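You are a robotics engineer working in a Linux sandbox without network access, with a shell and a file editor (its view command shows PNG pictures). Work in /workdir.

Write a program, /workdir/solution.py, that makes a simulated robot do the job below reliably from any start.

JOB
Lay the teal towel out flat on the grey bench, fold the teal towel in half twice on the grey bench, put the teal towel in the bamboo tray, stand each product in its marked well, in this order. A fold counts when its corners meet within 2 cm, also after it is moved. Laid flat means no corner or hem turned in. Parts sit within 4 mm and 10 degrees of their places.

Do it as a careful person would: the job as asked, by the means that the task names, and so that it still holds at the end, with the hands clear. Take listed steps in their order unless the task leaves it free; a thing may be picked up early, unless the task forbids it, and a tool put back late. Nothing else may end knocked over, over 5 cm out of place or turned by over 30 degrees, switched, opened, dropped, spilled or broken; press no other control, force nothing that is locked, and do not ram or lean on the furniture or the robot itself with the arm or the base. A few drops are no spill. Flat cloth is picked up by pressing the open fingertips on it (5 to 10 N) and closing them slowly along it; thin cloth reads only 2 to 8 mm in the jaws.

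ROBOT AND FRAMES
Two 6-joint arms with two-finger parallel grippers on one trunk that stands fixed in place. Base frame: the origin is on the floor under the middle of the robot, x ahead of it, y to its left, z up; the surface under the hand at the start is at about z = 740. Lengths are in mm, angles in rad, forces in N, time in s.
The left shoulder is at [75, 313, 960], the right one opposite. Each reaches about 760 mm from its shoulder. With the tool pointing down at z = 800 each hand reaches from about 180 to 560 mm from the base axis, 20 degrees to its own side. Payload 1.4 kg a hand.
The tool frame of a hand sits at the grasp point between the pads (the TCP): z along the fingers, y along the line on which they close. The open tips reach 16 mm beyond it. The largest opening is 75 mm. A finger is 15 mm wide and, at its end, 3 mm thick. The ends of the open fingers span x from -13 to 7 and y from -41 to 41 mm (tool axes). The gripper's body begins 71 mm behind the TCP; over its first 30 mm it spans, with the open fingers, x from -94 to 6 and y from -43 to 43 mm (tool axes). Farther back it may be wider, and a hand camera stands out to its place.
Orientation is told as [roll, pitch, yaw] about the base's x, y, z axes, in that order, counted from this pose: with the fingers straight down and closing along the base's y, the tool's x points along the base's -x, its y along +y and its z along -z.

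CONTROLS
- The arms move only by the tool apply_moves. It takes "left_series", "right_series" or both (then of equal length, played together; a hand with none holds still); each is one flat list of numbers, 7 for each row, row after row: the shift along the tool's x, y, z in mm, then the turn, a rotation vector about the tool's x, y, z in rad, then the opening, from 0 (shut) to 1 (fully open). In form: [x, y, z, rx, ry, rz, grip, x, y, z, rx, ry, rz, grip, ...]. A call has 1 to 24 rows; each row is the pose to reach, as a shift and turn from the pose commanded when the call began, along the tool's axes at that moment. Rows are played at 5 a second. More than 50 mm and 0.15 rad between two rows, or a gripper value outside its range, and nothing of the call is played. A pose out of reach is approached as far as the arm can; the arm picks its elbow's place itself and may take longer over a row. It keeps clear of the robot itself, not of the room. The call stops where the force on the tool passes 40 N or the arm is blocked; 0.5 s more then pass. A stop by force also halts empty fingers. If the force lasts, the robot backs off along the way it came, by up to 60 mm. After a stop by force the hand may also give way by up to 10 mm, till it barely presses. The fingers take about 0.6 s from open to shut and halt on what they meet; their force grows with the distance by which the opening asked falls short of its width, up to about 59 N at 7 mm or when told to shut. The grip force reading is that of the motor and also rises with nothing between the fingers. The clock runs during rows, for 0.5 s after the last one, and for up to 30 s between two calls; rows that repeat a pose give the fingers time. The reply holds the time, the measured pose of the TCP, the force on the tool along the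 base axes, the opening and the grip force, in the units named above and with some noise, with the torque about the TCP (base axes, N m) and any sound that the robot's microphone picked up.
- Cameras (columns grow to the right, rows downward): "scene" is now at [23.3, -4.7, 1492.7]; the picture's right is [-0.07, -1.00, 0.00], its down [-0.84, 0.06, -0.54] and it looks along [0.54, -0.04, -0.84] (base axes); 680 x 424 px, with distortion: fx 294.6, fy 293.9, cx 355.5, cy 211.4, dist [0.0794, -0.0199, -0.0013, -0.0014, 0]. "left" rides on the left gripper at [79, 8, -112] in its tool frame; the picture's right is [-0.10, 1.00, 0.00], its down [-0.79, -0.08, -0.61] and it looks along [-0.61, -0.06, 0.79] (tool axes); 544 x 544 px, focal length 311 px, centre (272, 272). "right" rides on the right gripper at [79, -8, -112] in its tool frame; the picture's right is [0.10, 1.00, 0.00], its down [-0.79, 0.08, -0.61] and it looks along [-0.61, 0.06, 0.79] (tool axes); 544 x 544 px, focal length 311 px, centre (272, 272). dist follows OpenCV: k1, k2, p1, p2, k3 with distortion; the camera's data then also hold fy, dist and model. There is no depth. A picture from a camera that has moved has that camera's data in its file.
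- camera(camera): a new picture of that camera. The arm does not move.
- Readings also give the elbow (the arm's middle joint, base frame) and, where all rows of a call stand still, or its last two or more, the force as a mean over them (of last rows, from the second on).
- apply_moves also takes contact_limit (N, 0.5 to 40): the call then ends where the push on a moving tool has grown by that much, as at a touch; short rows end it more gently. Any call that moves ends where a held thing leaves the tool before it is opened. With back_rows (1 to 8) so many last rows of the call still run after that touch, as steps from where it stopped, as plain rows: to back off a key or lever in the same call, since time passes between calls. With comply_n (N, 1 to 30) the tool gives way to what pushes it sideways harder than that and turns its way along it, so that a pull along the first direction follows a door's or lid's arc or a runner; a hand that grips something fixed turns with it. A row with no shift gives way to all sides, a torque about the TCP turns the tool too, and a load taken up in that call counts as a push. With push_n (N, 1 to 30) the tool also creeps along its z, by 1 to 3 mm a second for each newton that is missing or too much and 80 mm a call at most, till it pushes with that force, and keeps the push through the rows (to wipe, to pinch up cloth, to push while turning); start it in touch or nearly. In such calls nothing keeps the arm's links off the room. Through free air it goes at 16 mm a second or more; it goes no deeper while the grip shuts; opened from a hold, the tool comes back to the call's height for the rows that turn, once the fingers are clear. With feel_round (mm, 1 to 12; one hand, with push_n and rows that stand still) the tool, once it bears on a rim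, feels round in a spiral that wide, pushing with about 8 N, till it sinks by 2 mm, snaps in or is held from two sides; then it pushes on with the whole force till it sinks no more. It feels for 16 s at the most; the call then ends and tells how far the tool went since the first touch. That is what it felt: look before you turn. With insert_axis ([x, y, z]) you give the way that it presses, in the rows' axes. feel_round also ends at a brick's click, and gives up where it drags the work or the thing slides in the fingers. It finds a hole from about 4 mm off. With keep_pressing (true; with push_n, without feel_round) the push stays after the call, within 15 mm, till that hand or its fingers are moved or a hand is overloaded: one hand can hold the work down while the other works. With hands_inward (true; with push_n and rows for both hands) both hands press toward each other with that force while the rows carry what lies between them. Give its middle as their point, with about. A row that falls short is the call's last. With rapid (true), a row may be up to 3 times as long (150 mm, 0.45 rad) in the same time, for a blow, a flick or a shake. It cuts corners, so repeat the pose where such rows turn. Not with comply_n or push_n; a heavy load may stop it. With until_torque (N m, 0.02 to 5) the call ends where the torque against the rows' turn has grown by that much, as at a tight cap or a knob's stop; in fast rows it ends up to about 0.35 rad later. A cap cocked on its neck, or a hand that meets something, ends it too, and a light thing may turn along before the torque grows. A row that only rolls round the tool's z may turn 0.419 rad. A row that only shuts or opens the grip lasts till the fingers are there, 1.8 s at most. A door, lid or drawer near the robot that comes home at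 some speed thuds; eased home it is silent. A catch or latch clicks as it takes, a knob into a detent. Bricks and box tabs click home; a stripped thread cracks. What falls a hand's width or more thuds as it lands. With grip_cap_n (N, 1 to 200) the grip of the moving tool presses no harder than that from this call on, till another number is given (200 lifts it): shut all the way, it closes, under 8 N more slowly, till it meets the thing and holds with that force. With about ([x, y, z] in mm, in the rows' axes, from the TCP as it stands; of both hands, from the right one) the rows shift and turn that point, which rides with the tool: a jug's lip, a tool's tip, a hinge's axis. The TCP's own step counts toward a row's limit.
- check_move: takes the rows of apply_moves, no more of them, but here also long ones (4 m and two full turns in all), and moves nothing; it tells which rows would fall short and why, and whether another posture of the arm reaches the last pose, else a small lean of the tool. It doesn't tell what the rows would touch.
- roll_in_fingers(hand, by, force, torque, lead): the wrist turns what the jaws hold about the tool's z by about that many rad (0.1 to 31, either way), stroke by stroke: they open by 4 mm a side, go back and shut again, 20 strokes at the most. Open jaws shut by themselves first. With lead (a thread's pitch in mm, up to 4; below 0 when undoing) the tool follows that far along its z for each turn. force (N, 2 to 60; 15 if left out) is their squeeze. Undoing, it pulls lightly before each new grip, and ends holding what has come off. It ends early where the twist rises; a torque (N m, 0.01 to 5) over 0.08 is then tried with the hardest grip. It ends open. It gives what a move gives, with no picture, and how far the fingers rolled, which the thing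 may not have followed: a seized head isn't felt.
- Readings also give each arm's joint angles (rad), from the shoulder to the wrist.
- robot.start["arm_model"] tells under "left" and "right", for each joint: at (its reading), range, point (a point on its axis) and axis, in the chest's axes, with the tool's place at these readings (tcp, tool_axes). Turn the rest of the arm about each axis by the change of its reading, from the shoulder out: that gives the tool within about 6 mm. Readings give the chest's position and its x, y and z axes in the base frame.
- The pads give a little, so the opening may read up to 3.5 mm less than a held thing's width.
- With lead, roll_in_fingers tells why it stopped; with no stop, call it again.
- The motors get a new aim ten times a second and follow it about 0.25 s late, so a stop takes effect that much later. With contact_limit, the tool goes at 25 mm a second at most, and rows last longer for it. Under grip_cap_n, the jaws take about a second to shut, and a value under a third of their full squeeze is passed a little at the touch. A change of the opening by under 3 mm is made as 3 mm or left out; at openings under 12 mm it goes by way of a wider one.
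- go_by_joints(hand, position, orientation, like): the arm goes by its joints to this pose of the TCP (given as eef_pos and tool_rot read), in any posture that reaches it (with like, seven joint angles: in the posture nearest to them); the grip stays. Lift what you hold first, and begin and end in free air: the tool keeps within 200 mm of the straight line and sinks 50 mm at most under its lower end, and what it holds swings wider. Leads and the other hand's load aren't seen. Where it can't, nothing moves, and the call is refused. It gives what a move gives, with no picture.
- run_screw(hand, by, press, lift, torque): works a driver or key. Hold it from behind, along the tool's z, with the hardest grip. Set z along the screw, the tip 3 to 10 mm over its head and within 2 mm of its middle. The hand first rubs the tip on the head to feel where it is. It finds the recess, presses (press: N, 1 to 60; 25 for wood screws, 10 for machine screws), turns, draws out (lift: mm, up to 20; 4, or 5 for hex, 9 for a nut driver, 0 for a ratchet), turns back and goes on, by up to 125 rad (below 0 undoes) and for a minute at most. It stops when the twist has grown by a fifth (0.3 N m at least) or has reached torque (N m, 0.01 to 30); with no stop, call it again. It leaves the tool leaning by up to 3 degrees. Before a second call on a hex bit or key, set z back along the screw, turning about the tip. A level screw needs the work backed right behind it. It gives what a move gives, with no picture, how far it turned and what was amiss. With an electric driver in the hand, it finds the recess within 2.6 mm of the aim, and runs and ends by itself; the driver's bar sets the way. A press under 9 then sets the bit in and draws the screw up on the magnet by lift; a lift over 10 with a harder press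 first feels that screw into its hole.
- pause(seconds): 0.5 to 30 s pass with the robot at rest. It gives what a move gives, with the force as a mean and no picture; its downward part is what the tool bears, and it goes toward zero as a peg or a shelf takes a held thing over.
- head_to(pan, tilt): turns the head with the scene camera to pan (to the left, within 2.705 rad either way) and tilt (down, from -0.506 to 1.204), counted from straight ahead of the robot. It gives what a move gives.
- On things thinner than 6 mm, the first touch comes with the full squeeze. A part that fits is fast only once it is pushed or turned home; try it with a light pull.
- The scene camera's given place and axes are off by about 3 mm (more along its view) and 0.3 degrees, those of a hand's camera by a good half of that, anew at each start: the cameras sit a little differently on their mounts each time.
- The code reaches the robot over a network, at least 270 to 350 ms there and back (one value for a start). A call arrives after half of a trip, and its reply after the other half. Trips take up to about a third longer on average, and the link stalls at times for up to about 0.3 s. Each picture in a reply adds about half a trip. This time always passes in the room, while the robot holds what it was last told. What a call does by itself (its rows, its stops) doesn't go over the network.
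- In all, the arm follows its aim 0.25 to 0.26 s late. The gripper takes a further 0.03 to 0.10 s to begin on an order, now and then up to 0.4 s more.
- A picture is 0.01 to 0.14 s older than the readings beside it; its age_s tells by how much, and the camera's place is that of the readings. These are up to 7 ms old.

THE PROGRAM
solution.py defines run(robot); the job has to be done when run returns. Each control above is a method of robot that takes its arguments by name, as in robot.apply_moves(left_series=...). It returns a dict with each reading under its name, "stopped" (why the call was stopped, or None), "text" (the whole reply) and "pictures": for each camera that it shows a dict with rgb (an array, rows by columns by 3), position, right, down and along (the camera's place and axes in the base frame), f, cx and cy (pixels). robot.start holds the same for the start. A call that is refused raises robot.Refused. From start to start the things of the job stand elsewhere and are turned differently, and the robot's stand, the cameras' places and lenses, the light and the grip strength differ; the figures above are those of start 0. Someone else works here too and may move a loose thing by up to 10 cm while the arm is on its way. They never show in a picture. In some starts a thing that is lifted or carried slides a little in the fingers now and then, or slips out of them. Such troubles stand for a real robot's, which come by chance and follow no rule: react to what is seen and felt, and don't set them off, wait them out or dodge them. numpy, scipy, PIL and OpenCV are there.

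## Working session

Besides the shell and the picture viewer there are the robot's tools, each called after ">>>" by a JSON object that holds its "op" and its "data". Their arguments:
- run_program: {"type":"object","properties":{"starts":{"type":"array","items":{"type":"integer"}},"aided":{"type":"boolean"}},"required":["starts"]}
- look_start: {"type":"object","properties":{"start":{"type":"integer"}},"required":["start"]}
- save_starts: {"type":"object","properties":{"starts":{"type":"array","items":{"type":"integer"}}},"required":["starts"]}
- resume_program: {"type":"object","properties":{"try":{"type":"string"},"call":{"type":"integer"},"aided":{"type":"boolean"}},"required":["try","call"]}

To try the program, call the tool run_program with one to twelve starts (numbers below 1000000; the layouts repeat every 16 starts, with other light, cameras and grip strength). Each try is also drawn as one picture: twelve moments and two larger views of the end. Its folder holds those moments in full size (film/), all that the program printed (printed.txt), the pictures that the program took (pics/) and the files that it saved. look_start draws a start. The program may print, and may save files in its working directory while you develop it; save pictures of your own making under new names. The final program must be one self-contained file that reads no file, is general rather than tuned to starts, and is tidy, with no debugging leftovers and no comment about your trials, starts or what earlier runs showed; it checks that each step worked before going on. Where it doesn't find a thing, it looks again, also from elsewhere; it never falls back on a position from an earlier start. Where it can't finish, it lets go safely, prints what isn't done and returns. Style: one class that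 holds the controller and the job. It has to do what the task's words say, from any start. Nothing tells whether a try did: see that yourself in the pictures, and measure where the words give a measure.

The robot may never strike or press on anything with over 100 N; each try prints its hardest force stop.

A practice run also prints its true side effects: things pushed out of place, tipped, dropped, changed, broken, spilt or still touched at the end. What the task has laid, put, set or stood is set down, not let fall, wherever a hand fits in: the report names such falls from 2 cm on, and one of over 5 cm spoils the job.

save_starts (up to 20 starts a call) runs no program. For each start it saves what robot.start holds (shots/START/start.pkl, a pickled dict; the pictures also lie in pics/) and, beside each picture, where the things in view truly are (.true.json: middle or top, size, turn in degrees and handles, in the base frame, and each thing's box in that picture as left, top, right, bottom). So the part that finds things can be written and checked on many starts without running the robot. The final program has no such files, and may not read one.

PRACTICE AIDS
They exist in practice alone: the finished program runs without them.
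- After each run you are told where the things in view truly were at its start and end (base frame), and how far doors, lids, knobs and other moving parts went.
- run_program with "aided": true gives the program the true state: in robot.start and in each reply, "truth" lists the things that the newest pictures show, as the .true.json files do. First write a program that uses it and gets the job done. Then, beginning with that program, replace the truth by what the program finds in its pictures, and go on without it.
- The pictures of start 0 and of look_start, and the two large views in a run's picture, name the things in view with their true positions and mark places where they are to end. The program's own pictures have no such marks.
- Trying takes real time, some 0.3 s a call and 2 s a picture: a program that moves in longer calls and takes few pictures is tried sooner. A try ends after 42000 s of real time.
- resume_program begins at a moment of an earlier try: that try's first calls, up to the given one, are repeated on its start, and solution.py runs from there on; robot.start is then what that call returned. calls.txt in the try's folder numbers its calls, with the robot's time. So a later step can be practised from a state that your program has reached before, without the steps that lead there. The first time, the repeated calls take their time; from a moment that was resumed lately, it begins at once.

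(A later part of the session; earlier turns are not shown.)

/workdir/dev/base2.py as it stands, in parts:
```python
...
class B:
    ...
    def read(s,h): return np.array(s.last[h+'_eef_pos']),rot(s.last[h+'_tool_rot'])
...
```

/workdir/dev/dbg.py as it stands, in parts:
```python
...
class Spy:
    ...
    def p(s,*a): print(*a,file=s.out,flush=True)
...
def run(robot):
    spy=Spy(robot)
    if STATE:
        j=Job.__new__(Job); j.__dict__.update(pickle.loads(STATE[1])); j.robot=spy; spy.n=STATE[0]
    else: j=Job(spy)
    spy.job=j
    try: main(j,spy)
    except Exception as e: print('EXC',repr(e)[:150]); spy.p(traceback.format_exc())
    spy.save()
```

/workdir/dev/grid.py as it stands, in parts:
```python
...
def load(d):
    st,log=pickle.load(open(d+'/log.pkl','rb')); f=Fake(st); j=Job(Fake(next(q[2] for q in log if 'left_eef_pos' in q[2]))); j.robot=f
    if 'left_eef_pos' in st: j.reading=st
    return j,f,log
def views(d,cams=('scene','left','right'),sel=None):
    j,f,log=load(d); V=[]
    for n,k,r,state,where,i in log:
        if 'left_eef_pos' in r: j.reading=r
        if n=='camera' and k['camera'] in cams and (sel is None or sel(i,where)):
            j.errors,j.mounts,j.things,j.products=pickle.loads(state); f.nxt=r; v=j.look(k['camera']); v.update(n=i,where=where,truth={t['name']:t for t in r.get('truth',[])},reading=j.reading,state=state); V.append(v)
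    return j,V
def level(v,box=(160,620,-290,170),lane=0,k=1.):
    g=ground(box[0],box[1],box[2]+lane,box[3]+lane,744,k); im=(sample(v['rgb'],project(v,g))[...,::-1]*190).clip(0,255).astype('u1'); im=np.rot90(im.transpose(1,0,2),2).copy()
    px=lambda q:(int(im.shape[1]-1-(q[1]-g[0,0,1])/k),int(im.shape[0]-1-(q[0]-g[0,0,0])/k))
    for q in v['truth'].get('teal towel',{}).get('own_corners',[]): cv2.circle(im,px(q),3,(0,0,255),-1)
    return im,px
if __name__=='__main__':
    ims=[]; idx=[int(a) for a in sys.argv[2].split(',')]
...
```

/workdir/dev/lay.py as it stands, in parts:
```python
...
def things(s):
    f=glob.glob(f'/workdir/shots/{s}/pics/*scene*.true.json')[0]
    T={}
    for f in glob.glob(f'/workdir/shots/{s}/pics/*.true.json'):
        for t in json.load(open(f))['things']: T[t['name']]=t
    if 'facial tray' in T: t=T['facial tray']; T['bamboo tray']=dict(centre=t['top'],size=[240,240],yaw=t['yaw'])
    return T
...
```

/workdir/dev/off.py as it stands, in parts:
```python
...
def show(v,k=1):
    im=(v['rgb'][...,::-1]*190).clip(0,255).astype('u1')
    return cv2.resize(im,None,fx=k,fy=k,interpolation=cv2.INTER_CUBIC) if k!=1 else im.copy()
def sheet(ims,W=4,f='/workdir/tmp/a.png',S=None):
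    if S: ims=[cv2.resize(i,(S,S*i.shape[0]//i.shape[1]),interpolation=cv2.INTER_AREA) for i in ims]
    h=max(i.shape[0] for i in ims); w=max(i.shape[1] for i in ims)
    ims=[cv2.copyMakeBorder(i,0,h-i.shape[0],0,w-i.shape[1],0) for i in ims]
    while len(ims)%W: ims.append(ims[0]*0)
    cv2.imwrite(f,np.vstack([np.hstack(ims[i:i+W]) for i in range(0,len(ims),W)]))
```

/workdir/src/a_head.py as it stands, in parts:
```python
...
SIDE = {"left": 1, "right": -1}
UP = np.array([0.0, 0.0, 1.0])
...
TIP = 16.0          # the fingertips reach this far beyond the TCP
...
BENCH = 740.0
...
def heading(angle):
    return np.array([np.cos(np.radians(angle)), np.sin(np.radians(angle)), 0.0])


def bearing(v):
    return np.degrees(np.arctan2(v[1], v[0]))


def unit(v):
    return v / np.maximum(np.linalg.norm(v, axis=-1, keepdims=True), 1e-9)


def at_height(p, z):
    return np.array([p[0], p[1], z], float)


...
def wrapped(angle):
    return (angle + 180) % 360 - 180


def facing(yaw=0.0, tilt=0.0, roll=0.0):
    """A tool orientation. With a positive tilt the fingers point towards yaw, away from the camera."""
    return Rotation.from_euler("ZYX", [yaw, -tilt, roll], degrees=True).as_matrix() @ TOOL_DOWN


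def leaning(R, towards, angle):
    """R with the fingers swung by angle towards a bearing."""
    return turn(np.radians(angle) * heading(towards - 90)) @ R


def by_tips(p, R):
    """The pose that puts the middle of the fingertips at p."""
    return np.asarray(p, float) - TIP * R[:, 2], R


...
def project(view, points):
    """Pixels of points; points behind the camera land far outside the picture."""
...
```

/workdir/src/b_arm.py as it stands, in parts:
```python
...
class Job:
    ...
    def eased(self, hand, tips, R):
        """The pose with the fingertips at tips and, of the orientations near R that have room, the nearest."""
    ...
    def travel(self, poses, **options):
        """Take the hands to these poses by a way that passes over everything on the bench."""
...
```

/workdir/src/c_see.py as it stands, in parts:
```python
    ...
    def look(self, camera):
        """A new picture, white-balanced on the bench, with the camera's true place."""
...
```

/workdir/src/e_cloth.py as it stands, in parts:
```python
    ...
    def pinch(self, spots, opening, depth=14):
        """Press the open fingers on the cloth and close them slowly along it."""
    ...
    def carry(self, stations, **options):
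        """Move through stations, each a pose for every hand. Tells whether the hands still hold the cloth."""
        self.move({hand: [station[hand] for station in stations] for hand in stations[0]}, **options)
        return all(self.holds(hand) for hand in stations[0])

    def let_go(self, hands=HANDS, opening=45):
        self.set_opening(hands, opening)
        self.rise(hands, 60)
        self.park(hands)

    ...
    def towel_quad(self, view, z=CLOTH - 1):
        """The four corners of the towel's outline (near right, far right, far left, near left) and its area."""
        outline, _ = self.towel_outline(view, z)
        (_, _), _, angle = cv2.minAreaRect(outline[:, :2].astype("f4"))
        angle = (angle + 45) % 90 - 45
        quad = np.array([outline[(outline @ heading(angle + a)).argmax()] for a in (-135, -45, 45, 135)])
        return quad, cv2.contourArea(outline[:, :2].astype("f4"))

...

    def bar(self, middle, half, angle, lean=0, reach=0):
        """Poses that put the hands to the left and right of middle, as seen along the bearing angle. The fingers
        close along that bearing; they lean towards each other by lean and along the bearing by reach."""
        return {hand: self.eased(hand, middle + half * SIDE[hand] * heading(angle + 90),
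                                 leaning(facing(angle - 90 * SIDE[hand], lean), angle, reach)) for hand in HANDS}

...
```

View /workdir/tmp/a.png

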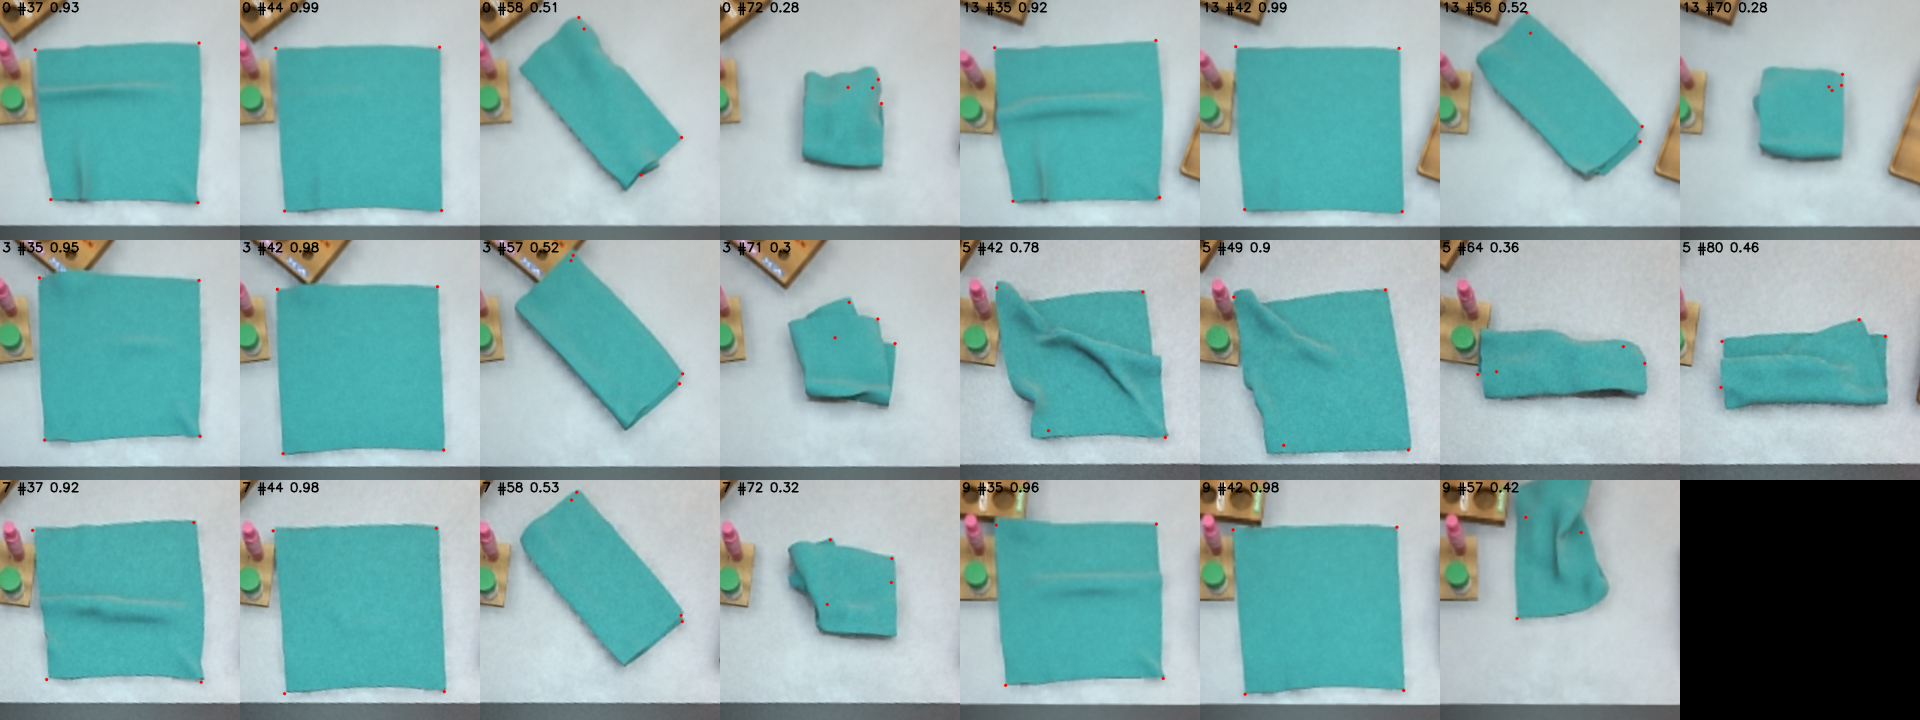

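```bash
cd /workdir && cat > tmp/t21.py <<'E'
exec(open('dev/grid.py').read().split("if __name__")[0])
ims=[]
for s in (0,13,3,7,9):
    j,V=views(f'runs/022_start{s}',('scene',))
    for i in (6,8):
        if i<len(V):
            v=V[i]; im=show(v,3); c=project(v,[420,v['truth']['teal towel']['centre'][1],830])*3
            for q in v['truth']['teal towel']['own_corners']: cv2.circle(im,tuple((project(v,q)*3).astype(int)),4,(0,0,255),-1)
            x,y=c.astype(int); im=im[y-220:y+230,x-250:x+250].copy(); cv2.putText(im,f"{s} #{v['n']}",(4,22),0,.8,(0,0,255),2); ims.append(im)
sheet(ims,5,S=380)
E
python3 tmp/t21.py; for s in 0 9; do echo == $s; sed -n '/MARK smooth/,$p' runs/022_start$s/out.txt | cut -c1-170 | grep -v 'travel\|park' | head -48; done
```

```text
== 0
==== MARK smooth 44 101.5 329
46 cam left look/fold/_run_code [[216, -164, 746], [529, -160, 743], [527, 154, 743], [215, 137, 744]] 752.0 0.99
47 cam right look/fold/_run_code [[216, -164, 746], [529, -160, 743], [527, 154, 743], [215, 137, 744]] 752.0 0.99
48 109.5 press/pinch/fold l tips [371.3 130.4 758.1] err [1.2 0.2 0.1] [ 0.  -0.5  0.1] F [-0.1, -0.4, 0.9] gap 42.3
48 109.5 press/pinch/fold r tips [ 369.6 -149.   760.6] err [-0.8 -0.4  2.6] [ 0.1  0.  -0.3] F [0.9, 0.3, 1.9] gap 42.0
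49 111.3 press/pinch/fold l tips [370.3 130.3 743.3] err [ 1.6  0.2 13.3] [ 0.3 -0.4  0. ] F [-1.3, 0.9, 9.0] gap 42.3
49 111.3 press/pinch/fold r tips [ 370.9 -149.3  745.9] err [-0.3 -1.  15.9] [ 0.   0.1 -0.3] F [-3.9, -0.6, 9.1] gap 42.0
50 119.5 pinch/fold/_run_code l tips [372.2 131.7 743.5] err [ 3.4  1.5 13.5] [ 0.6 -0.8  0.2] F [2.3, -3.4, 7.5] gap 4.9
50 119.5 pinch/fold/_run_code r tips [ 372.6 -150.2  745.9] err [ 1.2 -1.7 15.9] [-0.5 -0.4 -0.2] F [-0.5, 0.7, 10.0] gap 5.2
51 120.9 rise/fold l tips [371.4 132.  766.6] err [-0.8  0.4 -6.9] [ 0.3 -0.7 -0.1] F [-1.0, -1.0, -2.0] gap 4.9
51 120.9 rise/fold r tips [ 372.6 -152.4  773.4] err [-0.  -2.2 -2.5] [-0.6 -0.4  0.2] F [-4.3, -2.6, 0.0] gap 5.2
52 126.6 carry/fold l tips [580.9  14.3 921.4] err [-3.   1.1 -3.5] [0.4 0.2 0.5] F [-3.3, 0.8, -0.3] gap 4.9
52 126.6 carry/fold r tips [ 380.1 -170.8  924.2] err [ 0.6 -0.  -0.7] [ 0.4 -0.1  0.2] F [-1.7, -0.9, -1.2] gap 4.9
53 cam scene look/fold/_run_code [[319, -118, 821], [380, -196, 789], [608, 16, 785], [584, 28, 783]] 936.0 0.16
54 131.5 carry/fold l tips [483.6 123.7 746. ] err [ 1.4 -2.2 -3. ] [ 0.1 -0.3 -0.3] F [1.2, -3.2, 0.1] gap 4.9
54 131.5 carry/fold r tips [281.7 -63.3 753.9] err [ 3.7 -5.1  4.8] [-0.8 -0.6 -0.2] F [1.0, -0.2, 1.3] gap 5.2
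55 132.8 set_opening/let_go/fold l tips [483.5 123.3 745.8] err [ 1.2 -2.6 -3.2] [-0.3 -0.6 -0.3] F [1.2, -1.3, -0.3] gap 29.7
55 132.8 set_opening/let_go/fold r tips [281.6 -61.7 752.9] err [ 3.5 -3.5  3.8] [-0.5 -1.  -0.1] F [-0.7, -0.9, 1.3] gap 30.4
56 134.3 rise/let_go/fold l tips [481.6 124.  800. ] err [-1.8  0.7 -5.7] [ 0.  -0.  -0.3] F [0.1, -0.7, -4.2] gap 29.7
56 134.3 rise/let_go/fold r tips [281.6 -64.8 809.8] err [ 0.1 -3.2 -3.1] [-0.6 -0.5 -0.2] F [-0.3, -1.3, -1.7] gap 30.4
58 cam scene look/tw/_run_code [[284, -91, 744], [356, -169, 743], [586, 28, 744], [564, 18, 746]] 771.0 0.51
==== MARK f1 58 140.0 482
     >> ['right hand out of reach, approached as far as the arm can: row 19 (row 19: joint 4 at its end (1 is at the shoulder); short by 15.0 mm and 0.087 rad)']
60 cam left look/fold/_run_code [[284, -91, 744], [356, -169, 743], [586, 28, 744], [564, 18, 746]] 771.0 0.51
61 cam right look/fold/_run_code [[284, -91, 744], [356, -169, 743], [586, 28, 744], [564, 18, 746]] 771.0 0.51
62 148.4 press/pinch/fold l tips [384.8  23.6 764.2] err [ 1.9 -3.9  2.2] [-0.  -0.5 -0.3] F [4.0, -1.0, -0.9] gap 49.7
62 148.4 press/pinch/fold r tips [453.5 -55.3 762.1] err [-4.1 -0.4  0.1] [-0.   0.3  0. ] F [1.6, -0.5, 0.8] gap 50.4
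63 150.4 press/pinch/fold l tips [392.   19.5 749.8] err [ 10.7 -11.6  15.4] [-1.6 -2.4 -0.2] F [-2.0, 0.8, 6.3] gap 49.7
63 150.4 press/pinch/fold r tips [457.6 -51.6 749.3] err [-4.2  2.8 15.3] [0.1 0.4 0.1] F [2.6, 0.4, 5.2] gap 50.4
64 169.3 pinch/fold/_run_code l tips [395.3  16.  749.9] err [ 14.  -14.7  15.3] [-2.6 -3.  -0.4] F [-1.0, 0.4, 4.0] gap 7.3
64 169.3 pinch/fold/_run_code r tips [462.1 -48.  749.6] err [ 0.1  6.1 15.5] [ 1.5 -0.3 -0.1] F [4.8, 1.8, 5.1] gap 6.3
65 170.8 rise/fold l tips [389.2  21.1 772. ] err [-5.2  4.1 -7.1] [ 1.3  1.  -0.4] F [-0.8, 1.9, -0.4] gap 7.3
65 170.8 rise/fold r tips [457.5 -51.5 767.2] err [ -4.2  -3.1 -12.4] [ 0.   1.4 -0.3] F [-10.7, -5.0, -1.7] gap 5.2
66 175.5 carry/fold l tips [469.9  11.5 923.3] err [-2.  -1.4 -1.6] [0.3 0.5 0.3] F [-0.9, 0.6, 0.4] gap 6.6
66 175.5 carry/fold r tips [468.6 -92.3 919.5] err [-3.   2.2 -5.4] [0.1 1.3 1. ] F [1.8, 0.3, -0.4] gap 5.2
67 cam scene look/fold/_run_code [[467, -42, 751], [467, -102, 782], [474, -107, 787], [481, -82, 767]] 937.0 0.12
68 180.5 carry/fold l tips [333.3   6.1 762.4] err [12.7 -6.4  9.1] [-1.  -2.5  0.1] F [0.4, 0.8, 2.2] gap 6.6
68 180.5 carry/fold r tips [328.  -89.8 759.2] err [7.7 4.6 5.9] [ 1.  -1.6  0.4] F [1.4, -1.5, 3.0] gap 5.2
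69 181.8 set_opening/let_go/fold l tips [331.2   7.6 760.9] err [10.7 -5.   7.6] [-0.7 -1.9  0.1] F [0.1, 1.3, 2.2] gap 29.7
69 181.8 set_opening/let_go/fold r tips [326.4 -89.8 758.4] err [6.2 4.7 5.1] [ 0.8 -1.3  0.5] F [0.9, -1.7, 1.7] gap 30.4
70 183.2 rise/let_go/fold l tips [328.9  10.6 813.4] err [-1.8  2.6 -7. ] [ 1.3  0.4 -0.1] F [-1.1, 1.4, -3.6] gap 29.7
70 183.2 rise/let_go/fold r tips [321.  -93.  812.9] err [-4.8 -2.8 -5. ] [-0.7  1.3  0.1] F [0.8, -1.3, -3.5] gap 30.4
72 cam scene look/tw/_run_code [[452, -50, 749], [421, -114, 743], [467, -108, 748], [451, -97, 743]] 790.0 0.28
==== MARK f2 72 187.8 725
== 9
==== MARK smooth 42 103.3 313
44 cam left look/fold/_run_code [[216, -223, 749], [529, -210, 743], [524, 104, 749], [209, 81, 745]] 751.0 0.98
45 cam right look/fold/_run_code [[216, -223, 749], [529, -210, 743], [524, 104, 749], [209, 81, 745]] 751.0 0.98
46 111.4 press/pinch/fold l tips [371.4  76.8 761.8] err [ 1.3 -1.6  3.8] [-0.1 -0.2  0.2] F [0.2, 0.1, -0.2] gap 41.7
46 111.4 press/pinch/fold r tips [ 375.6 -201.8  759.2] err [2.3 0.7 1.2] [ 0.4 -0.6 -0.3] F [-0.1, -0.6, 1.2] gap 42.3
47 113.3 press/pinch/fold l tips [370.9  77.5 744.9] err [ 2.1 -2.5 14.9] [-0.3 -0.4  0. ] F [1.3, 0.0, 8.0] gap 41.7
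47 113.3 press/pinch/fold r tips [ 372.1 -203.2  739.2] err [1.4 0.2 9.2] [ 0.3 -0.4 -0. ] F [-2.8, -0.7, 8.1] gap 42.3
48 122.2 pinch/fold/_run_code l tips [372.8  77.8 744.9] err [ 3.8 -2.3 14.9] [-0.2 -0.9  0. ] F [-0.1, -0.1, 7.4] gap 4.4
48 122.2 pinch/fold/_run_code r tips [ 375.  -204.   739.4] err [ 4.1 -0.4  9.4] [-0.4 -0.7 -0.2] F [0.3, -0.2, 6.5] gap 4.1
49 123.6 rise/fold l tips [373.   78.8 771.4] err [ 0.4  0.9 -3.5] [ 0.5 -0.1 -0. ] F [-0.6, 0.1, -1.1] gap 4.1
49 123.6 rise/fold r tips [ 373.6 -205.3  766.5] err [-1.1 -1.3 -2.9] [-0.6  0.   0. ] F [1.1, -0.7, -1.1] gap 0.0
     >> ['stopped in row 2 (right hand): the held thing left the tool; the commanded pose is now the measured one']
50 124.7 rise/fold l tips [372.6  77.9 772.3] err [ 0.   0.  -2.6] [ 0.3 -0.3 -0.1] F [1.7, -1.7, -0.7] gap 4.1
50 124.7 rise/fold r tips [ 373.7 -205.2  766.8] err [-1.1 -1.2 -2.6] [-0.5  0.1  0. ] F [-0.5, -0.4, -1.7] gap 0.0
51 130.4 carry/fold l tips [580.4 -40.1 923. ] err [-4.2  1.9 -1.8] [0.7 0.8 0.9] F [-3.0, 1.3, -1.0] gap 2.2
51 130.4 carry/fold r tips [ 378.5 -227.3  924.4] err [-0.3  0.3 -0.6] [ 0.3 -0.1  0.3] F [-1.3, -0.4, -0.1] gap 0.0
52 131.5 carry/fold l tips [580.4 -40.1 923. ] err [-4.2  1.9 -1.8] [0.7 0.8 0.9] F [-2.7, 1.2, -0.8] gap 2.2
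52 131.5 carry/fold r tips [ 378.6 -227.3  924.4] err [-0.2  0.3 -0.6] [ 0.3 -0.1  0.3] F [-0.9, -0.8, -0.5] gap 0.0
53 cam scene look/fold/_run_code [[356, 26, 745], [520, -96, 743], [651, -47, 802], [552, -14, 784]] 933.0 0.35
54 133.3 set_opening/let_go/fold l tips [582.8 -42.3 926.8] err [-1.9 -0.2  1.8] [0.4 0.1 0.4] F [-2.3, 1.3, -0.1] gap 30.3
54 133.3 set_opening/let_go/fold r tips [ 378.4 -227.3  924.2] err [-0.3  0.3 -0.8] [ 0.2 -0.1 -0.1] F [-1.1, -1.5, -0.4] gap 29.9
55 134.8 rise/let_go/fold l tips [580.3 -43.4 990.9] err [-2.5 -1.   4. ] [ 0.2 -0.3  0.3] F [-8.5, 4.7, -3.5] gap 30.3
55 134.8 rise/let_go/fold r tips [ 378.  -227.3  980.9] err [-0.3  0.2 -3.3] [-0.2  0.4 -0.2] F [1.3, 0.4, -1.9] gap 29.9
57 cam scene look/tw/_run_code [[354, 27, 746], [519, -96, 743], [662, -60, 743], [548, 10, 748]] 787.0 0.42
==== MARK f1 57 140.3 448
```

View /workdir/tmp/a.png

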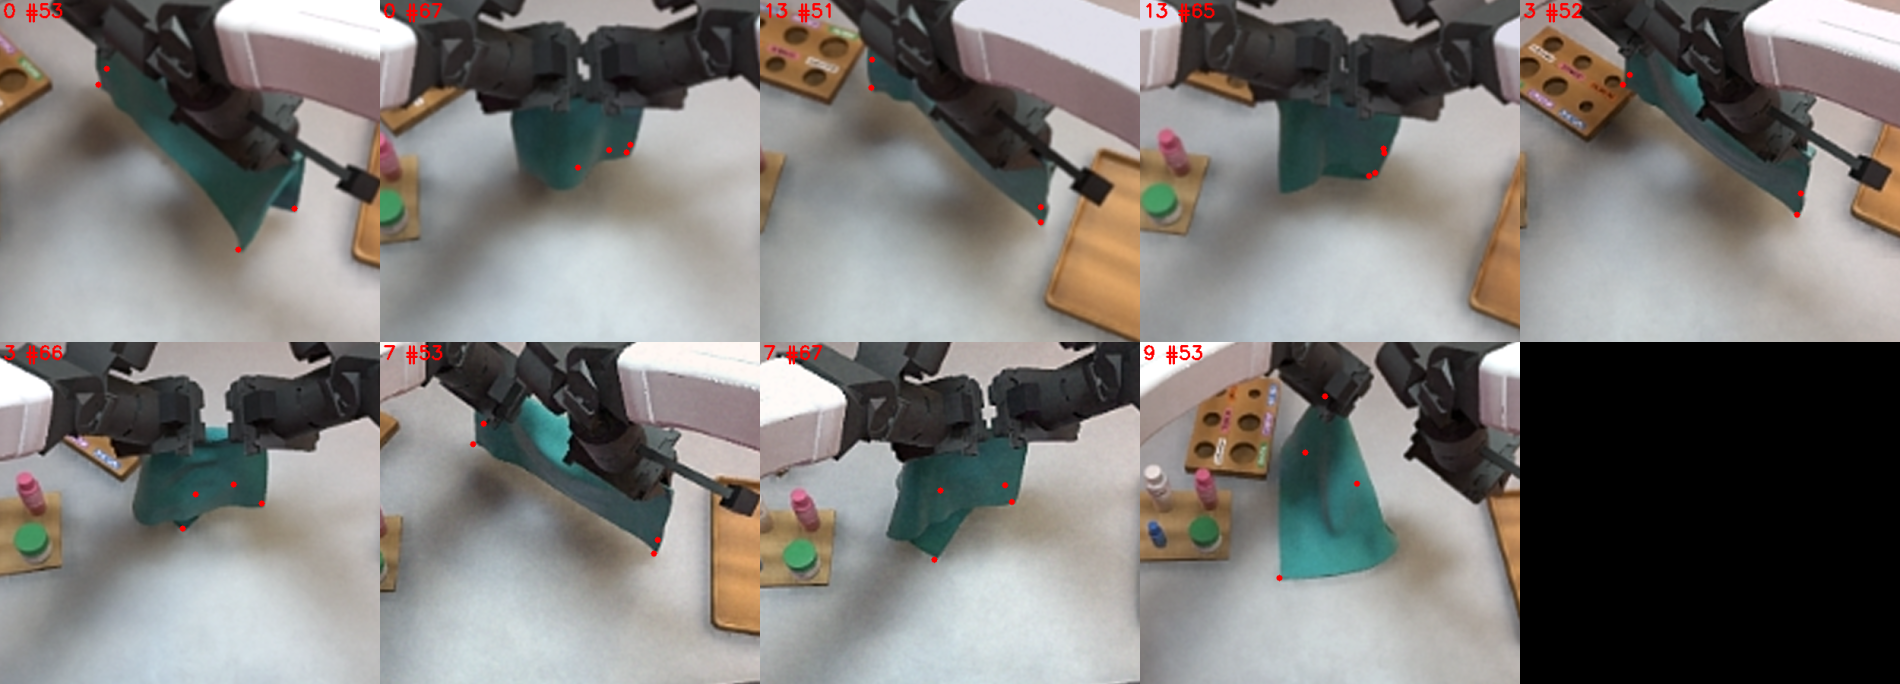

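```bash
cd /workdir && cat > dev/build.py <<'E'
"build.py EXPERIMENT [RUNPREFIX MARK] -> solution.py"
import sys,glob,pickle
src=''.join(open(f).read() for f in sorted(glob.glob('/workdir/src/*.py')))
if len(sys.argv)>1:
    S=[]
    for pre,mark in zip(sys.argv[2::2],sys.argv[3::2]):
        for d in sorted(glob.glob(f'/workdir/runs/{pre}*')):
            try: st=pickle.load(open(d+'/states.pkl','rb')).get(mark)
            except Exception: continue
            if st: S.append((*st[:2],d.split('/')[-1])); print(d.split('/')[-1],st[0],end='; ')
    src+=f'\nSTATES={S!r}\n'+open('/workdir/dev/dbg.py').read()+open(f'/workdir/dev/{sys.argv[1]}.py').read()
compile(src,'s','exec'); open('/workdir/solution.py','w').write(src)
E
python3 - <<'E'
s=open('/workdir/dev/dbg.py').read()
s=s.replace('''    spy=Spy(robot)
    if STATE:
''','''    spy=Spy(robot); global STATE; STATE=None
    if STATES and robot.start.get('clock',1)>0:
        def far(st):
            r=pickle.loads(st[1])['reading']
            if 'left_eef_pos' in robot.start: return sum(np.abs(np.array(r[k])-robot.start[k]).sum() for k in('left_eef_pos','right_eef_pos','clock'))
            return np.abs(np.array(next(iter(robot.start['pictures'].values()))['position'])-pickle.loads(st[1]).get('_eye',0)).sum()
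        STATE=min(STATES,key=far); spy.p('RESUME',STATE[2],far(STATE),list(robot.start)[:8])
    if STATE:
''')
open('/workdir/dev/dbg.py','w').write(s)
E
python3 - <<'E'
import pickle
st,log=pickle.load(open('/workdir/runs/022_start0/log.pkl','rb'))
print(list(log[43][2]),log[43][0],log[43][2]['text'][:200]); print(list(log[42][2]))
E
sed -n 40,46p runs/022_start0/calls.txt | cut -c1-150
```

```text
['stopped', 'text', 'taken', 'truth', 'pictures'] camera taken
['stopped', 'text', 'clock', 'left_eef_pos', 'left_tool_rot', 'left_contact_force', 'left_mean force', 'left_wrist_torque', 'left_finger_gap', 'left_finger_force', 'left_joint angles', 'left_elbow', 'right_eef_pos', 'right_tool_rot', 'right_contact_force', 'right_mean force', 'right_wrist_torque', 'right_finger_gap', 'right_finger_force', 'right_joint angles', 'right_elbow', "left joints allow a turn about the tool's z of", "right joints allow a turn about the tool's z of", 'chest position', 'chest axes', 'head pan, tilt', 'truth', 'pictures']
40 94.1 s apply_moves
41 96.1 s apply_moves
42 97.8 s apply_moves
43 101.5 s apply_moves
44 101.9 s camera
45 106.9 s apply_moves
46 107.3 s camera
```

```bash
cd /workdir && python3 - <<'E'
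s=open('dev/build.py').read()
s=s.replace('''            if st: S.append((*st[:2],d.split('/')[-1])); print(d.split('/')[-1],st[0],end='; ')''','''            if st:
                calls={int(l.split()[0]):l for l in open(d+'/calls.txt') if l[0].isdigit()}; n=st[0]
                while 'camera' in calls.get(n,''): n-=1
                S.append((n,st[1],d.split('/')[-1])); print(d.split('/')[-1],n,end='; ')''')
open('dev/build.py','w').write(s)
s=open('src/e_cloth.py').read()
a=s.index('    def bar(')
s=s[:a]+'''    def fold_over(self, ways, z, opening, lean):
        """Each hand pinches at the start of its way, carries the cloth over in an arch and sets it down at the end.
        A way is (start, end, yaw); the fingers close along it."""
        def station(share, height, reach):
            return {hand: self.eased(hand, at_height(start + share * (end - start), z + height),
                                     leaning(facing(yaw), bearing(start - end), reach))
                    for hand, (start, end, yaw) in ways.items()}

        hands = list(ways)
        top = 0.42 * np.mean([np.linalg.norm(end - start) for start, end, _ in ways.values()]) + 10
        self.travel(station(0, 70, 0), opening=opening)
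        self.pinch({hand: (p + TIP * R[:, 2], R) for hand, (p, R) in station(0, 0, 0).items()}, opening)
        if not self.carry([station(0.04, 30, 0)], step=15):
            self.let_go(hands)
            return False
        ok = self.carry([station(0.25, 0.75 * top, 0), station(0.5, top, 0), station(0.75, 0.75 * top, lean / 2),
                         station(0.93, 0.35 * top, lean), station(1, 2 * (z - BENCH) + 8, lean)], step=14)
        self.look("scene")
        self.let_go(hands, opening)
        return ok

    def put_in_tray(self, quad):
        inward = bearing(quad[2] - quad[0])
        spot = at_height(quad[0] + 34 * heading(inward), BENCH + 16)
        R = self.eased("right", spot, facing(inward))[1]
        self.travel({"right": by_tips(spot + 70 * UP, R)}, opening=50)
        self.pinch({"right": (spot, R)}, 50, 18)
        tray = self.things["tray"]
        yaw = min(tray[2] + np.arange(45, 400, 90), key=lambda a: abs(wrapped(a - 25)))
        end = at_height(tray, BENCH + 5) - 79 * heading(yaw)

        def station(base, way, out, height, reach):
            return {"right": self.eased("right", base + out * heading(way) + height * UP, facing(way, reach))}

        ok = self.carry([station(spot, inward, 5, 30, 0), station(spot, inward, 60, 120, 10), station(spot, inward, 130, 215, 20),
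                         station(end, yaw, 180, 235, 25)], step=18, rest=3)
        self.look("scene")
        ok = ok and self.carry([station(end, yaw, 165, 185, 25), station(end, yaw, 85, 95, 20), station(end, yaw, 25, 42, 15),
                                station(end, yaw, 0, 20, 10)], step=14)
        self.let_go(["right"], 50)
        return ok
'''
open('src/e_cloth.py','w').write(s)
E
cat > dev/x4.py <<'E'
def tw(j,s,tag):
    v=j.look('scene'); t=s.truth['teal towel']; c=np.array(t['own_corners']); q,a=j.towel_quad(v); s.mark(tag)
    D=np.linalg.norm(c[:,None,:2]-c[:,:2],axis=-1)[np.triu_indices(4,1)]
    print(tag,t['lies_open'],np.sort(D).astype(int)[:(0 if tag[0]=='s' else 2 if tag=='f1' else 6)],t['top_z'],end=' | '); return q
def main(j,s):
    q=tw(j,s,'smooth'); ways={}
    for h,a,b,o in(('right',q[1],q[0],q[2]),('left',q[2],q[3],q[1])):
        u=unit(b-a); w=unit(o-a); ways[h]=(a+24*u+15*w,b-40*u+15*w,bearing(u)+90*SIDE[h])
    ok=j.fold_over(ways,744,42,12); q=tw(j,s,'f1')
    if not ok: return
    u=unit(q[0]-q[3]); w=unit(q[2]-q[3])
    ok=j.fold_over({'left':(q[3]+28*u+55*w,q[0]-45*u+55*w,bearing(u)+90)},749,46,10); q=tw(j,s,'f2')
    if not ok: return
    j.put_in_tray(q); tw(j,s,'tray')
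E
python3 dev/build.py x4 022 smooth
```

```text
022_start0 43; 022_start13 41; 022_start3 41; 022_start5 48; 022_start7 43; 022_start9 41; 
```

>>> {"op": "resume_program", "data": {"try": "022_start0", "call": 43, "aided": true}}

```text
start 0: the program ran to its end; ended at 180 s after 33 calls; force stops 0; side effects: none; picture: runs/023_start0/film.png
truly, at the start (base frame, mm): teal towel middle [404.0, 1.0, 758.0], its own corners [[280.0, -23.0, 743.0], [403.0, -98.0, 743.0], [526.0, -28.0, 743.0], [370.0, 110.0, 743.0]], 35% lying open; grey bench top [600.0, -55.0, 740.0], turned -90.0 degrees; facial tray top [399.0, -414.0, 745.0], turned -112.0 degrees; facial caddy middle [657.0, 210.0, 750.0], turned 38.0 degrees; small cleanser bottle middle [473.0, 266.0, 792.0], turned -85.0 degrees; small toner bottle middle [478.0, 198.0, 788.0], turned -85.0 degrees; small serum bottle middle [467.0, 334.0, 781.0], turned -85.0 degrees; small mask jar middle [410.0, 193.0, 769.0], turned -85.0 degrees; small cream jar middle [399.0, 328.0, 768.0], turned -85.0 degrees; small eye gel vial middle [405.0, 261.0, 776.0], turned -85.0 degrees; goods board middle [439.0, 263.0, 744.0], turned -85.0 degrees; bamboo tray middle [399.0, -414.0, 751.0], turned -112.0 degrees
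truly, at the end (base frame, mm): teal towel middle [303.0, -36.0, 755.0], its own corners [[232.0, -149.0, 748.0], [319.0, -146.0, 755.0], [281.0, -105.0, 809.0], [264.0, 151.0, 759.0]], 36% lying open; grey bench top [600.0, -55.0, 740.0], turned -90.0 degrees; facial tray top [399.0, -414.0, 745.0], turned -112.0 degrees; facial caddy middle [657.0, 210.0, 750.0], turned 38.0 degrees; small cleanser bottle middle [473.0, 266.0, 792.0], turned -85.0 degrees; small toner bottle middle [478.0, 198.0, 788.0], turned -85.0 degrees; small serum bottle middle [467.0, 334.0, 781.0], turned -85.0 degrees; small mask jar middle [410.0, 193.0, 769.0], turned -85.0 degrees; small cream jar middle [399.0, 328.0, 768.0], turned -85.0 degrees; small eye gel vial middle [405.0, 261.0, 776.0], turned -85.0 degrees; bamboo tray middle [399.0, -414.0, 751.0], turned -112.0 degrees; goods board middle [439.0, 263.0, 744.0], turned -85.0 degrees
smooth 0.99 [] 752.0 | f1 0.45 [46 86] 768.0 | f2 0.36 [ 55  65  87 256 301 302] 809.0 | tray 0.36 [ 55  65  87 256 301 302] 809.0 |
```

>>> {"op": "resume_program", "data": {"try": "022_start7", "call": 43, "aided": true}}

```text
start 7: the program ran to its end; ended at 158 s after 22 calls; force stops 0; side effects: none; picture: runs/024_start7/film.png
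truly, at the start (base frame, mm): teal towel middle [404.0, 1.0, 758.0], its own corners [[280.0, -23.0, 743.0], [403.0, -98.0, 743.0], [526.0, -28.0, 743.0], [370.0, 110.0, 743.0]], 35% lying open; grey bench top [600.0, -55.0, 740.0], turned -90.0 degrees; facial tray top [343.0, -437.0, 745.0], turned -107.0 degrees; facial caddy middle [676.0, 226.0, 750.0], turned -130.0 degrees; small cleanser bottle middle [477.0, 212.0, 792.0], turned -97.0 degrees; small toner bottle middle [470.0, 144.0, 788.0], turned -97.0 degrees; small serum bottle middle [494.0, 355.0, 773.0], turned -131.0 degrees; small mask jar middle [402.0, 152.0, 769.0], turned -97.0 degrees; small cream jar middle [418.0, 287.0, 768.0], turned -97.0 degrees; small eye gel vial middle [410.0, 219.0, 776.0], turned -97.0 degrees; goods board middle [444.0, 216.0, 744.0], turned -97.0 degrees
truly, at the end (base frame, mm): teal towel middle [298.0, -62.0, 747.0], its own corners [[239.0, -222.0, 745.0], [222.0, -216.0, 760.0], [206.0, 81.0, 750.0], [234.0, 94.0, 745.0]], 50% lying open; grey bench top [600.0, -55.0, 740.0], turned -90.0 degrees; facial caddy middle [676.0, 226.0, 750.0], turned -130.0 degrees; small cleanser bottle middle [477.0, 212.0, 792.0], turned -97.0 degrees; small toner bottle middle [470.0, 144.0, 788.0], turned -97.0 degrees; small serum bottle middle [494.0, 355.0, 773.0], turned -131.0 degrees; small mask jar middle [402.0, 152.0, 769.0], turned -97.0 degrees; small cream jar middle [418.0, 287.0, 768.0], turned -97.0 degrees; small eye gel vial middle [410.0, 219.0, 776.0], turned -97.0 degrees; bamboo tray middle [343.0, -437.0, 751.0], turned -107.0 degrees; goods board middle [444.0, 216.0, 744.0], turned -97.0 degrees
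smooth 0.98 [] 751.0 | f1 0.5 [18 30] 762.0 | f2 0.5 [ 18  30 297 304 310 316] 762.0 |
```

```bash
cd /workdir && cat > dev/seq.py <<'E'
"seq.py RUNGLOB cols size [first]: all scene views, rectified around the towel, one row for each run"
exec(open('/workdir/dev/grid.py').read().split("if __name__")[0])
ims=[]; W=int(sys.argv[2]); first=int(sys.argv[4]) if len(sys.argv)>4 else 0
for pre in sys.argv[1].split(','):
  for d in sorted(glob.glob(f'/workdir/runs/{pre}*')):
    j,V=views(d,('scene',)); row=[]
    for v in V[first:][:W]:
        t=v['truth'].get('teal towel'); c=np.array(t['centre'] if t else [380,0]); x=max(160,min(c[0]-190,300))
        im,px=level(v,(x,x+380,-190,190),lane=c[1])
        if t and t['top_z']>800:
            im=show(v,3)
            for q in t['own_corners']: cv2.circle(im,tuple((project(v,q)*3).astype(int)),4,(0,0,255),-1)
            x,y=(project(v,c)*3).astype(int); im=im[max(0,y-200):y+200,max(0,x-200):x+200].copy()
        cv2.putText(im,f"{d.split('/')[-1].replace('start','')} #{v['n']}",(4,22),0,.8,(0,0,200),2); row.append(cv2.resize(im,(380,380)))
    ims+=row+[np.zeros((380,380,3),'u1')]*(W-len(row))
sheet(ims,W,S=int(sys.argv[3]))
E
python3 dev/seq.py 023,024 6 310 1; for d in 023_start0 024_start7; do cat runs/$d/out.txt | cut -c1-160 | grep -v 'travel\|park\|let_go' | head -40; done
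```

```text
RESUME 022_start0 0.5999999999998522 ['stopped', 'text', 'clock', 'left_eef_pos', 'left_tool_rot', 'left_contact_force', 'left_mean force', 'left_wrist_torque']
44 cam scene look/tw/_run_code [[216, -164, 746], [529, -160, 743], [527, 154, 743], [215, 137, 744]] 752.0 0.99
==== MARK smooth 44 101.5 1
46 108.7 press/pinch/fold_over l tips [501.4 134.7 759.3] err [1.4 0.9 1.3] [ 0.1 -0.3  0.4] F [-0.4, -0.1, 0.9] gap 42.3
46 108.7 press/pinch/fold_over r tips [ 500.  -144.9  761.5] err [-0.4 -1.1  3.5] [-0.  -0.1 -0.5] F [1.5, 1.2, 0.0] gap 42.0
47 110.6 press/pinch/fold_over l tips [501.6 134.6 743.2] err [ 3.1  1.6 13.2] [ 0.2 -0.6  0.4] F [-0.6, -0.3, 5.6] gap 42.3
47 110.6 press/pinch/fold_over r tips [ 501.1 -145.1  745. ] err [ 0.4 -2.4 15. ] [-0.1  0.1 -0.5] F [-3.2, -1.5, 4.8] gap 42.0
48 118.8 pinch/fold_over/_run_code l tips [502.9 134.7 743.4] err [ 4.2  1.7 13.4] [ 0.6 -1.2  0.3] F [4.6, -1.7, 4.5] gap 5.2
48 118.8 pinch/fold_over/_run_code r tips [ 503.7 -143.9  744.9] err [ 2.8 -1.3 14.9] [ 0.  -0.7 -0.2] F [1.9, 2.4, 4.3] gap 4.5
49 120.8 carry/fold_over l tips [493.3 134.1 766.8] err [ 3.   0.8 -7.2] [ 0.1 -0.6 -0. ] F [-0.6, -0.3, -0.4] gap 4.9
49 120.8 carry/fold_over r tips [ 491.9 -146.4  772.2] err [ 1.2 -2.4 -1.8] [-0.3 -0.4  0.3] F [-9.4, -4.7, 0.6] gap 4.5
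50 125.7 carry/fold_over l tips [288.6 124.1 795.1] err [33.7  2.8 35.2] [0.1 2.8 0. ] F [0.8, -1.1, -0.9] gap 4.9
50 125.7 carry/fold_over r tips [ 283.3 -148.1  791.3] err [27.2 -0.8 31.4] [0.  1.7 0.4] F [1.4, 1.1, 0.0] gap 4.5
     >> ['left hand out of reach, approached as far as the arm can: row 20 (row 20: the arm would meet the other arm; short by 12.0 mm and 0.017 rad)']
51 cam scene look/fold_over/_run_code [[236, -161, 747], [293, -165, 775], [288, 142, 793], [257, 152, 744]] 801.0 0.45
55 cam scene look/tw/_run_code [[236, -161, 747], [322, -165, 755], [303, 146, 756], [257, 153, 745]] 768.0 0.45
==== MARK f1 55 133.4 115
57 139.4 press/pinch/fold_over l tips [311.9 117.1 768.5] err [ 0.9 -2.8  5.5] [-0.4 -0.6 -0.1] F [0.8, 0.2, 0.9] gap 45.8
58 141.2 press/pinch/fold_over l tips [311.5 118.2 748.2] err [ 1.6 -4.5 13.2] [-0.6 -0.6 -0.1] F [0.1, -0.1, 7.5] gap 45.8
59 150.9 pinch/fold_over/_run_code l tips [311.9 113.1 748. ] err [ 2.  -9.1 13. ] [-2.2 -0.5 -0.1] F [0.7, -1.3, 7.1] gap 4.9
60 152.8 carry/fold_over l tips [307.6 109.8 778.1] err [-2.6 -0.5 -0.9] [-0.5 -0.1 -0.2] F [0.1, 0.2, -0.1] gap 2.4
61 158.6 carry/fold_over l tips [ 298.3 -118.5  779.1] err [ 2.7 -1.5  4.1] [-0.6 -0.8 -0.1] F [-1.8, 3.1, 0.5] gap 2.4
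62 cam scene look/fold_over/_run_code [[232, -149, 748], [320, -146, 755], [284, -103, 788], [261, 147, 760]] 804.0 0.35
     >> ['left hand out of reach, approached as far as the arm can: row 1 (row 1: joint 4 at its end (1 is at the shoulder); short by 16.0 mm and 0.0 rad)']
66 cam scene look/tw/_run_code [[232, -149, 748], [319, -146, 755], [281, -105, 809], [264, 151, 759]] 809.0 0.36
==== MARK f2 66 163.2 229
     >> ['right hand out of reach, approached as far as the arm can: row 8 (row 8: the arm would meet the other arm; short by 29.0 mm and 0.122 rad)']
68 167.4 press/pinch/put_in_tray r tips [ 249.4 -294.8  888.2] err [   8.1 -179.3  118.2] [  0.2  -0.3 -38.8] F [0.6, -0.2, -0.1] gap 50.4
     >> ['right hand out of reach, approached as far as the arm can: row 1 (row 1: the arm would meet the other arm; short by 37.0 mm and 0.105 rad)']
69 168.5 press/pinch/put_in_tray r tips [ 249.6 -293.9  887.7] err [   8.2 -174.7   73.1] [  0.2  -0.2 -18.8] F [1.5, -1.0, 2.3] gap 50.4
     >> ['right hand out of reach, approached as far as the arm can: row 1 (row 1: the arm would meet the other arm; short by 7.0 mm and 0.017 rad)']
70 171.8 pinch/put_in_tray/_run_code r tips [ 249.6 -294.1  888. ] err [-0.  -0.1  0.3] [-0.4 -0.1 -0. ] F [-0.3, 0.0, 0.5] gap 0.0
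71 172.9 carry/put_in_tray r tips [ 249.6 -294.2  888. ] err [ -19.6 -290.   -68.5] [-15.8   9.8 -38.3] F [0.8, 0.3, 1.0] gap 0.0
     >> ['right hand out of reach, approached as far as the arm can: row 1 (row 1: the arm would meet the other arm; short by 17.0 mm and 0.052 rad)']
72 cam scene look/put_in_tray/_run_code [[232, -149, 748], [319, -146, 755], [281, -105, 809], [264, 151, 759]] 809.0 0.36
76 cam scene look/tw/_run_code [[232, -149, 748], [319, -146, 755], [281, -105, 809], [264, 151, 759]] 809.0 0.36
==== MARK tray 76 179.0 247
RESUME 022_start7 0.8999999999999204 ['stopped', 'text', 'clock', 'left_eef_pos', 'left_tool_rot', 'left_contact_force', 'left_mean force', 'left_wrist_torque']
44 cam scene look/tw/_run_code [[214, -218, 747], [527, -203, 743], [522, 110, 747], [210, 88, 744]] 751.0 0.98
==== MARK smooth 44 111.5 1
46 118.3 press/pinch/fold_over l tips [506.3  86.3 762.4] err [ 3.9 -1.1  4.3] [ 0.4 -1.3 -0.1] F [-4.7, 2.8, 0.5] gap 42.0
46 118.3 press/pinch/fold_over r tips [ 502.6 -190.2  759.5] err [-1.3  0.4  1.5] [-0.1  0.2 -0.4] F [0.2, 0.3, 1.2] gap 42.2
47 120.1 press/pinch/fold_over l tips [504.   86.9 747.8] err [ 5.8 -1.5 17.8] [ 0.4 -1.5 -0.2] F [2.9, -2.4, 6.1] gap 42.0
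47 120.1 press/pinch/fold_over r tips [ 503.6 -190.6  743.1] err [-1.7  0.3 13.1] [-0.2  0.2 -0.4] F [-2.6, -1.5, 5.6] gap 42.5
48 129.3 pinch/fold_over/_run_code l tips [506.7  85.1 747.9] err [ 8.2 -3.2 17.9] [-0.  -2.4 -0.2] F [-4.1, 1.3, 5.1] gap 5.1
48 129.3 pinch/fold_over/_run_code r tips [ 507.1 -190.5  743.4] err [ 1.6  0.6 13.4] [-0.4 -0.6 -0.4] F [-2.5, -0.2, 5.7] gap 4.8
49 131.2 carry/fold_over l tips [497.   85.7 771.2] err [ 4.4 -1.1 -2.8] [ 0.4 -1.5 -0.5] F [-3.2, 2.2, -0.5] gap 5.1
49 131.2 carry/fold_over r tips [ 495.7 -189.7  769.5] err [ 1.5  1.4 -4.5] [-0.1 -0.3 -0.2] F [2.9, 0.9, -0.6] gap 4.6
50 136.9 carry/fold_over l tips [258.1  69.8 760.4] err [ 2.9 -1.2  0.4] [-0.1 -0.4 -0.6] F [1.5, -1.0, 0.6] gap 5.3
50 136.9 carry/fold_over r tips [ 255.9 -200.4  760.6] err [-2.7  1.8  0.6] [ 0.3  0.6 -0.1] F [-0.8, -0.4, 3.6] gap 2.9
51 137.9 carry/fold_over l tips [258.1  70.  760.3] err [ 3.  -1.   0.3] [-0.1 -0.3 -0.6] F [0.0, 0.4, 2.1] gap 5.3
51 137.9 carry/fold_over r tips [ 255.8 -200.7  760.5] err [-2.8  1.6  0.5] [ 0.2  0.6 -0.1] F [0.4, -0.1, 0.2] gap 2.9
52 cam scene look/fold_over/_run_code [[239, -222, 748], [279, -202, 755], [253, 83, 757], [232, 94, 744]] 775.0 0.46
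     >> ['left hand out of reach, approached as far as the arm can: row 2 (row 2: the arm would meet the other arm; short by 9.0 mm and 0.0 rad)', 'right hand o
56 cam scene look/tw/_run_code [[239, -222, 745], [222, -216, 760], [206, 81, 750], [234, 94, 745]] 762.0 0.5
==== MARK f1 56 142.5 148
     >> ['left hand out of reach, approached as far as the arm can: row 2 (row 2: the arm would meet the other arm; short by 0.0 mm and 0.122 rad)']
58 145.4 press/pinch/fold_over l tips [257.2  72.4 873.8] err [-11.    1.7 110.5] [  3.4  -8.2 -91.2] F [-0.1, 0.4, -1.7] gap 46.2
     >> ['left hand out of reach, approached as far as the arm can: row 1 (row 1: the arm would meet the other arm; short by 8.0 mm and 0.122 rad)']
59 146.5 press/pinch/fold_over l tips [257.2  72.7 875.3] err [-17.3   2.5 140. ] [  3.5  -8.1 -90.8] F [0.0, 0.5, -0.4] gap 46.2
     >> ['left hand out of reach, approached as far as the arm can: row 1 (row 1: the arm would meet the other arm; short by 7.0 mm and 0.087 rad)']
60 149.6 pinch/fold_over/_run_code l tips [258.1  72.6 875.7] err [ 0.9 -0.1  0.5] [-0.2  0.1  0.2] F [-0.6, 0.1, -0.3] gap 0.0
61 150.6 carry/fold_over l tips [258.1  72.6 875.7] err [-9.4  9.3 96.3] [ 11.   -8.6 -90. ] F [-0.3, 0.3, -0.7] gap 0.0
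     >> ['left hand out of reach, approached as far as the arm can: row 1 (row 1: the arm would meet the other arm; short by 7.0 mm and 0.122 rad)']
65 cam scene look/tw/_run_code [[239, -222, 745], [222, -216, 760], [206, 81, 750], [234, 94, 745]] 762.0 0.5
==== MARK f2 65 157.3 164
```

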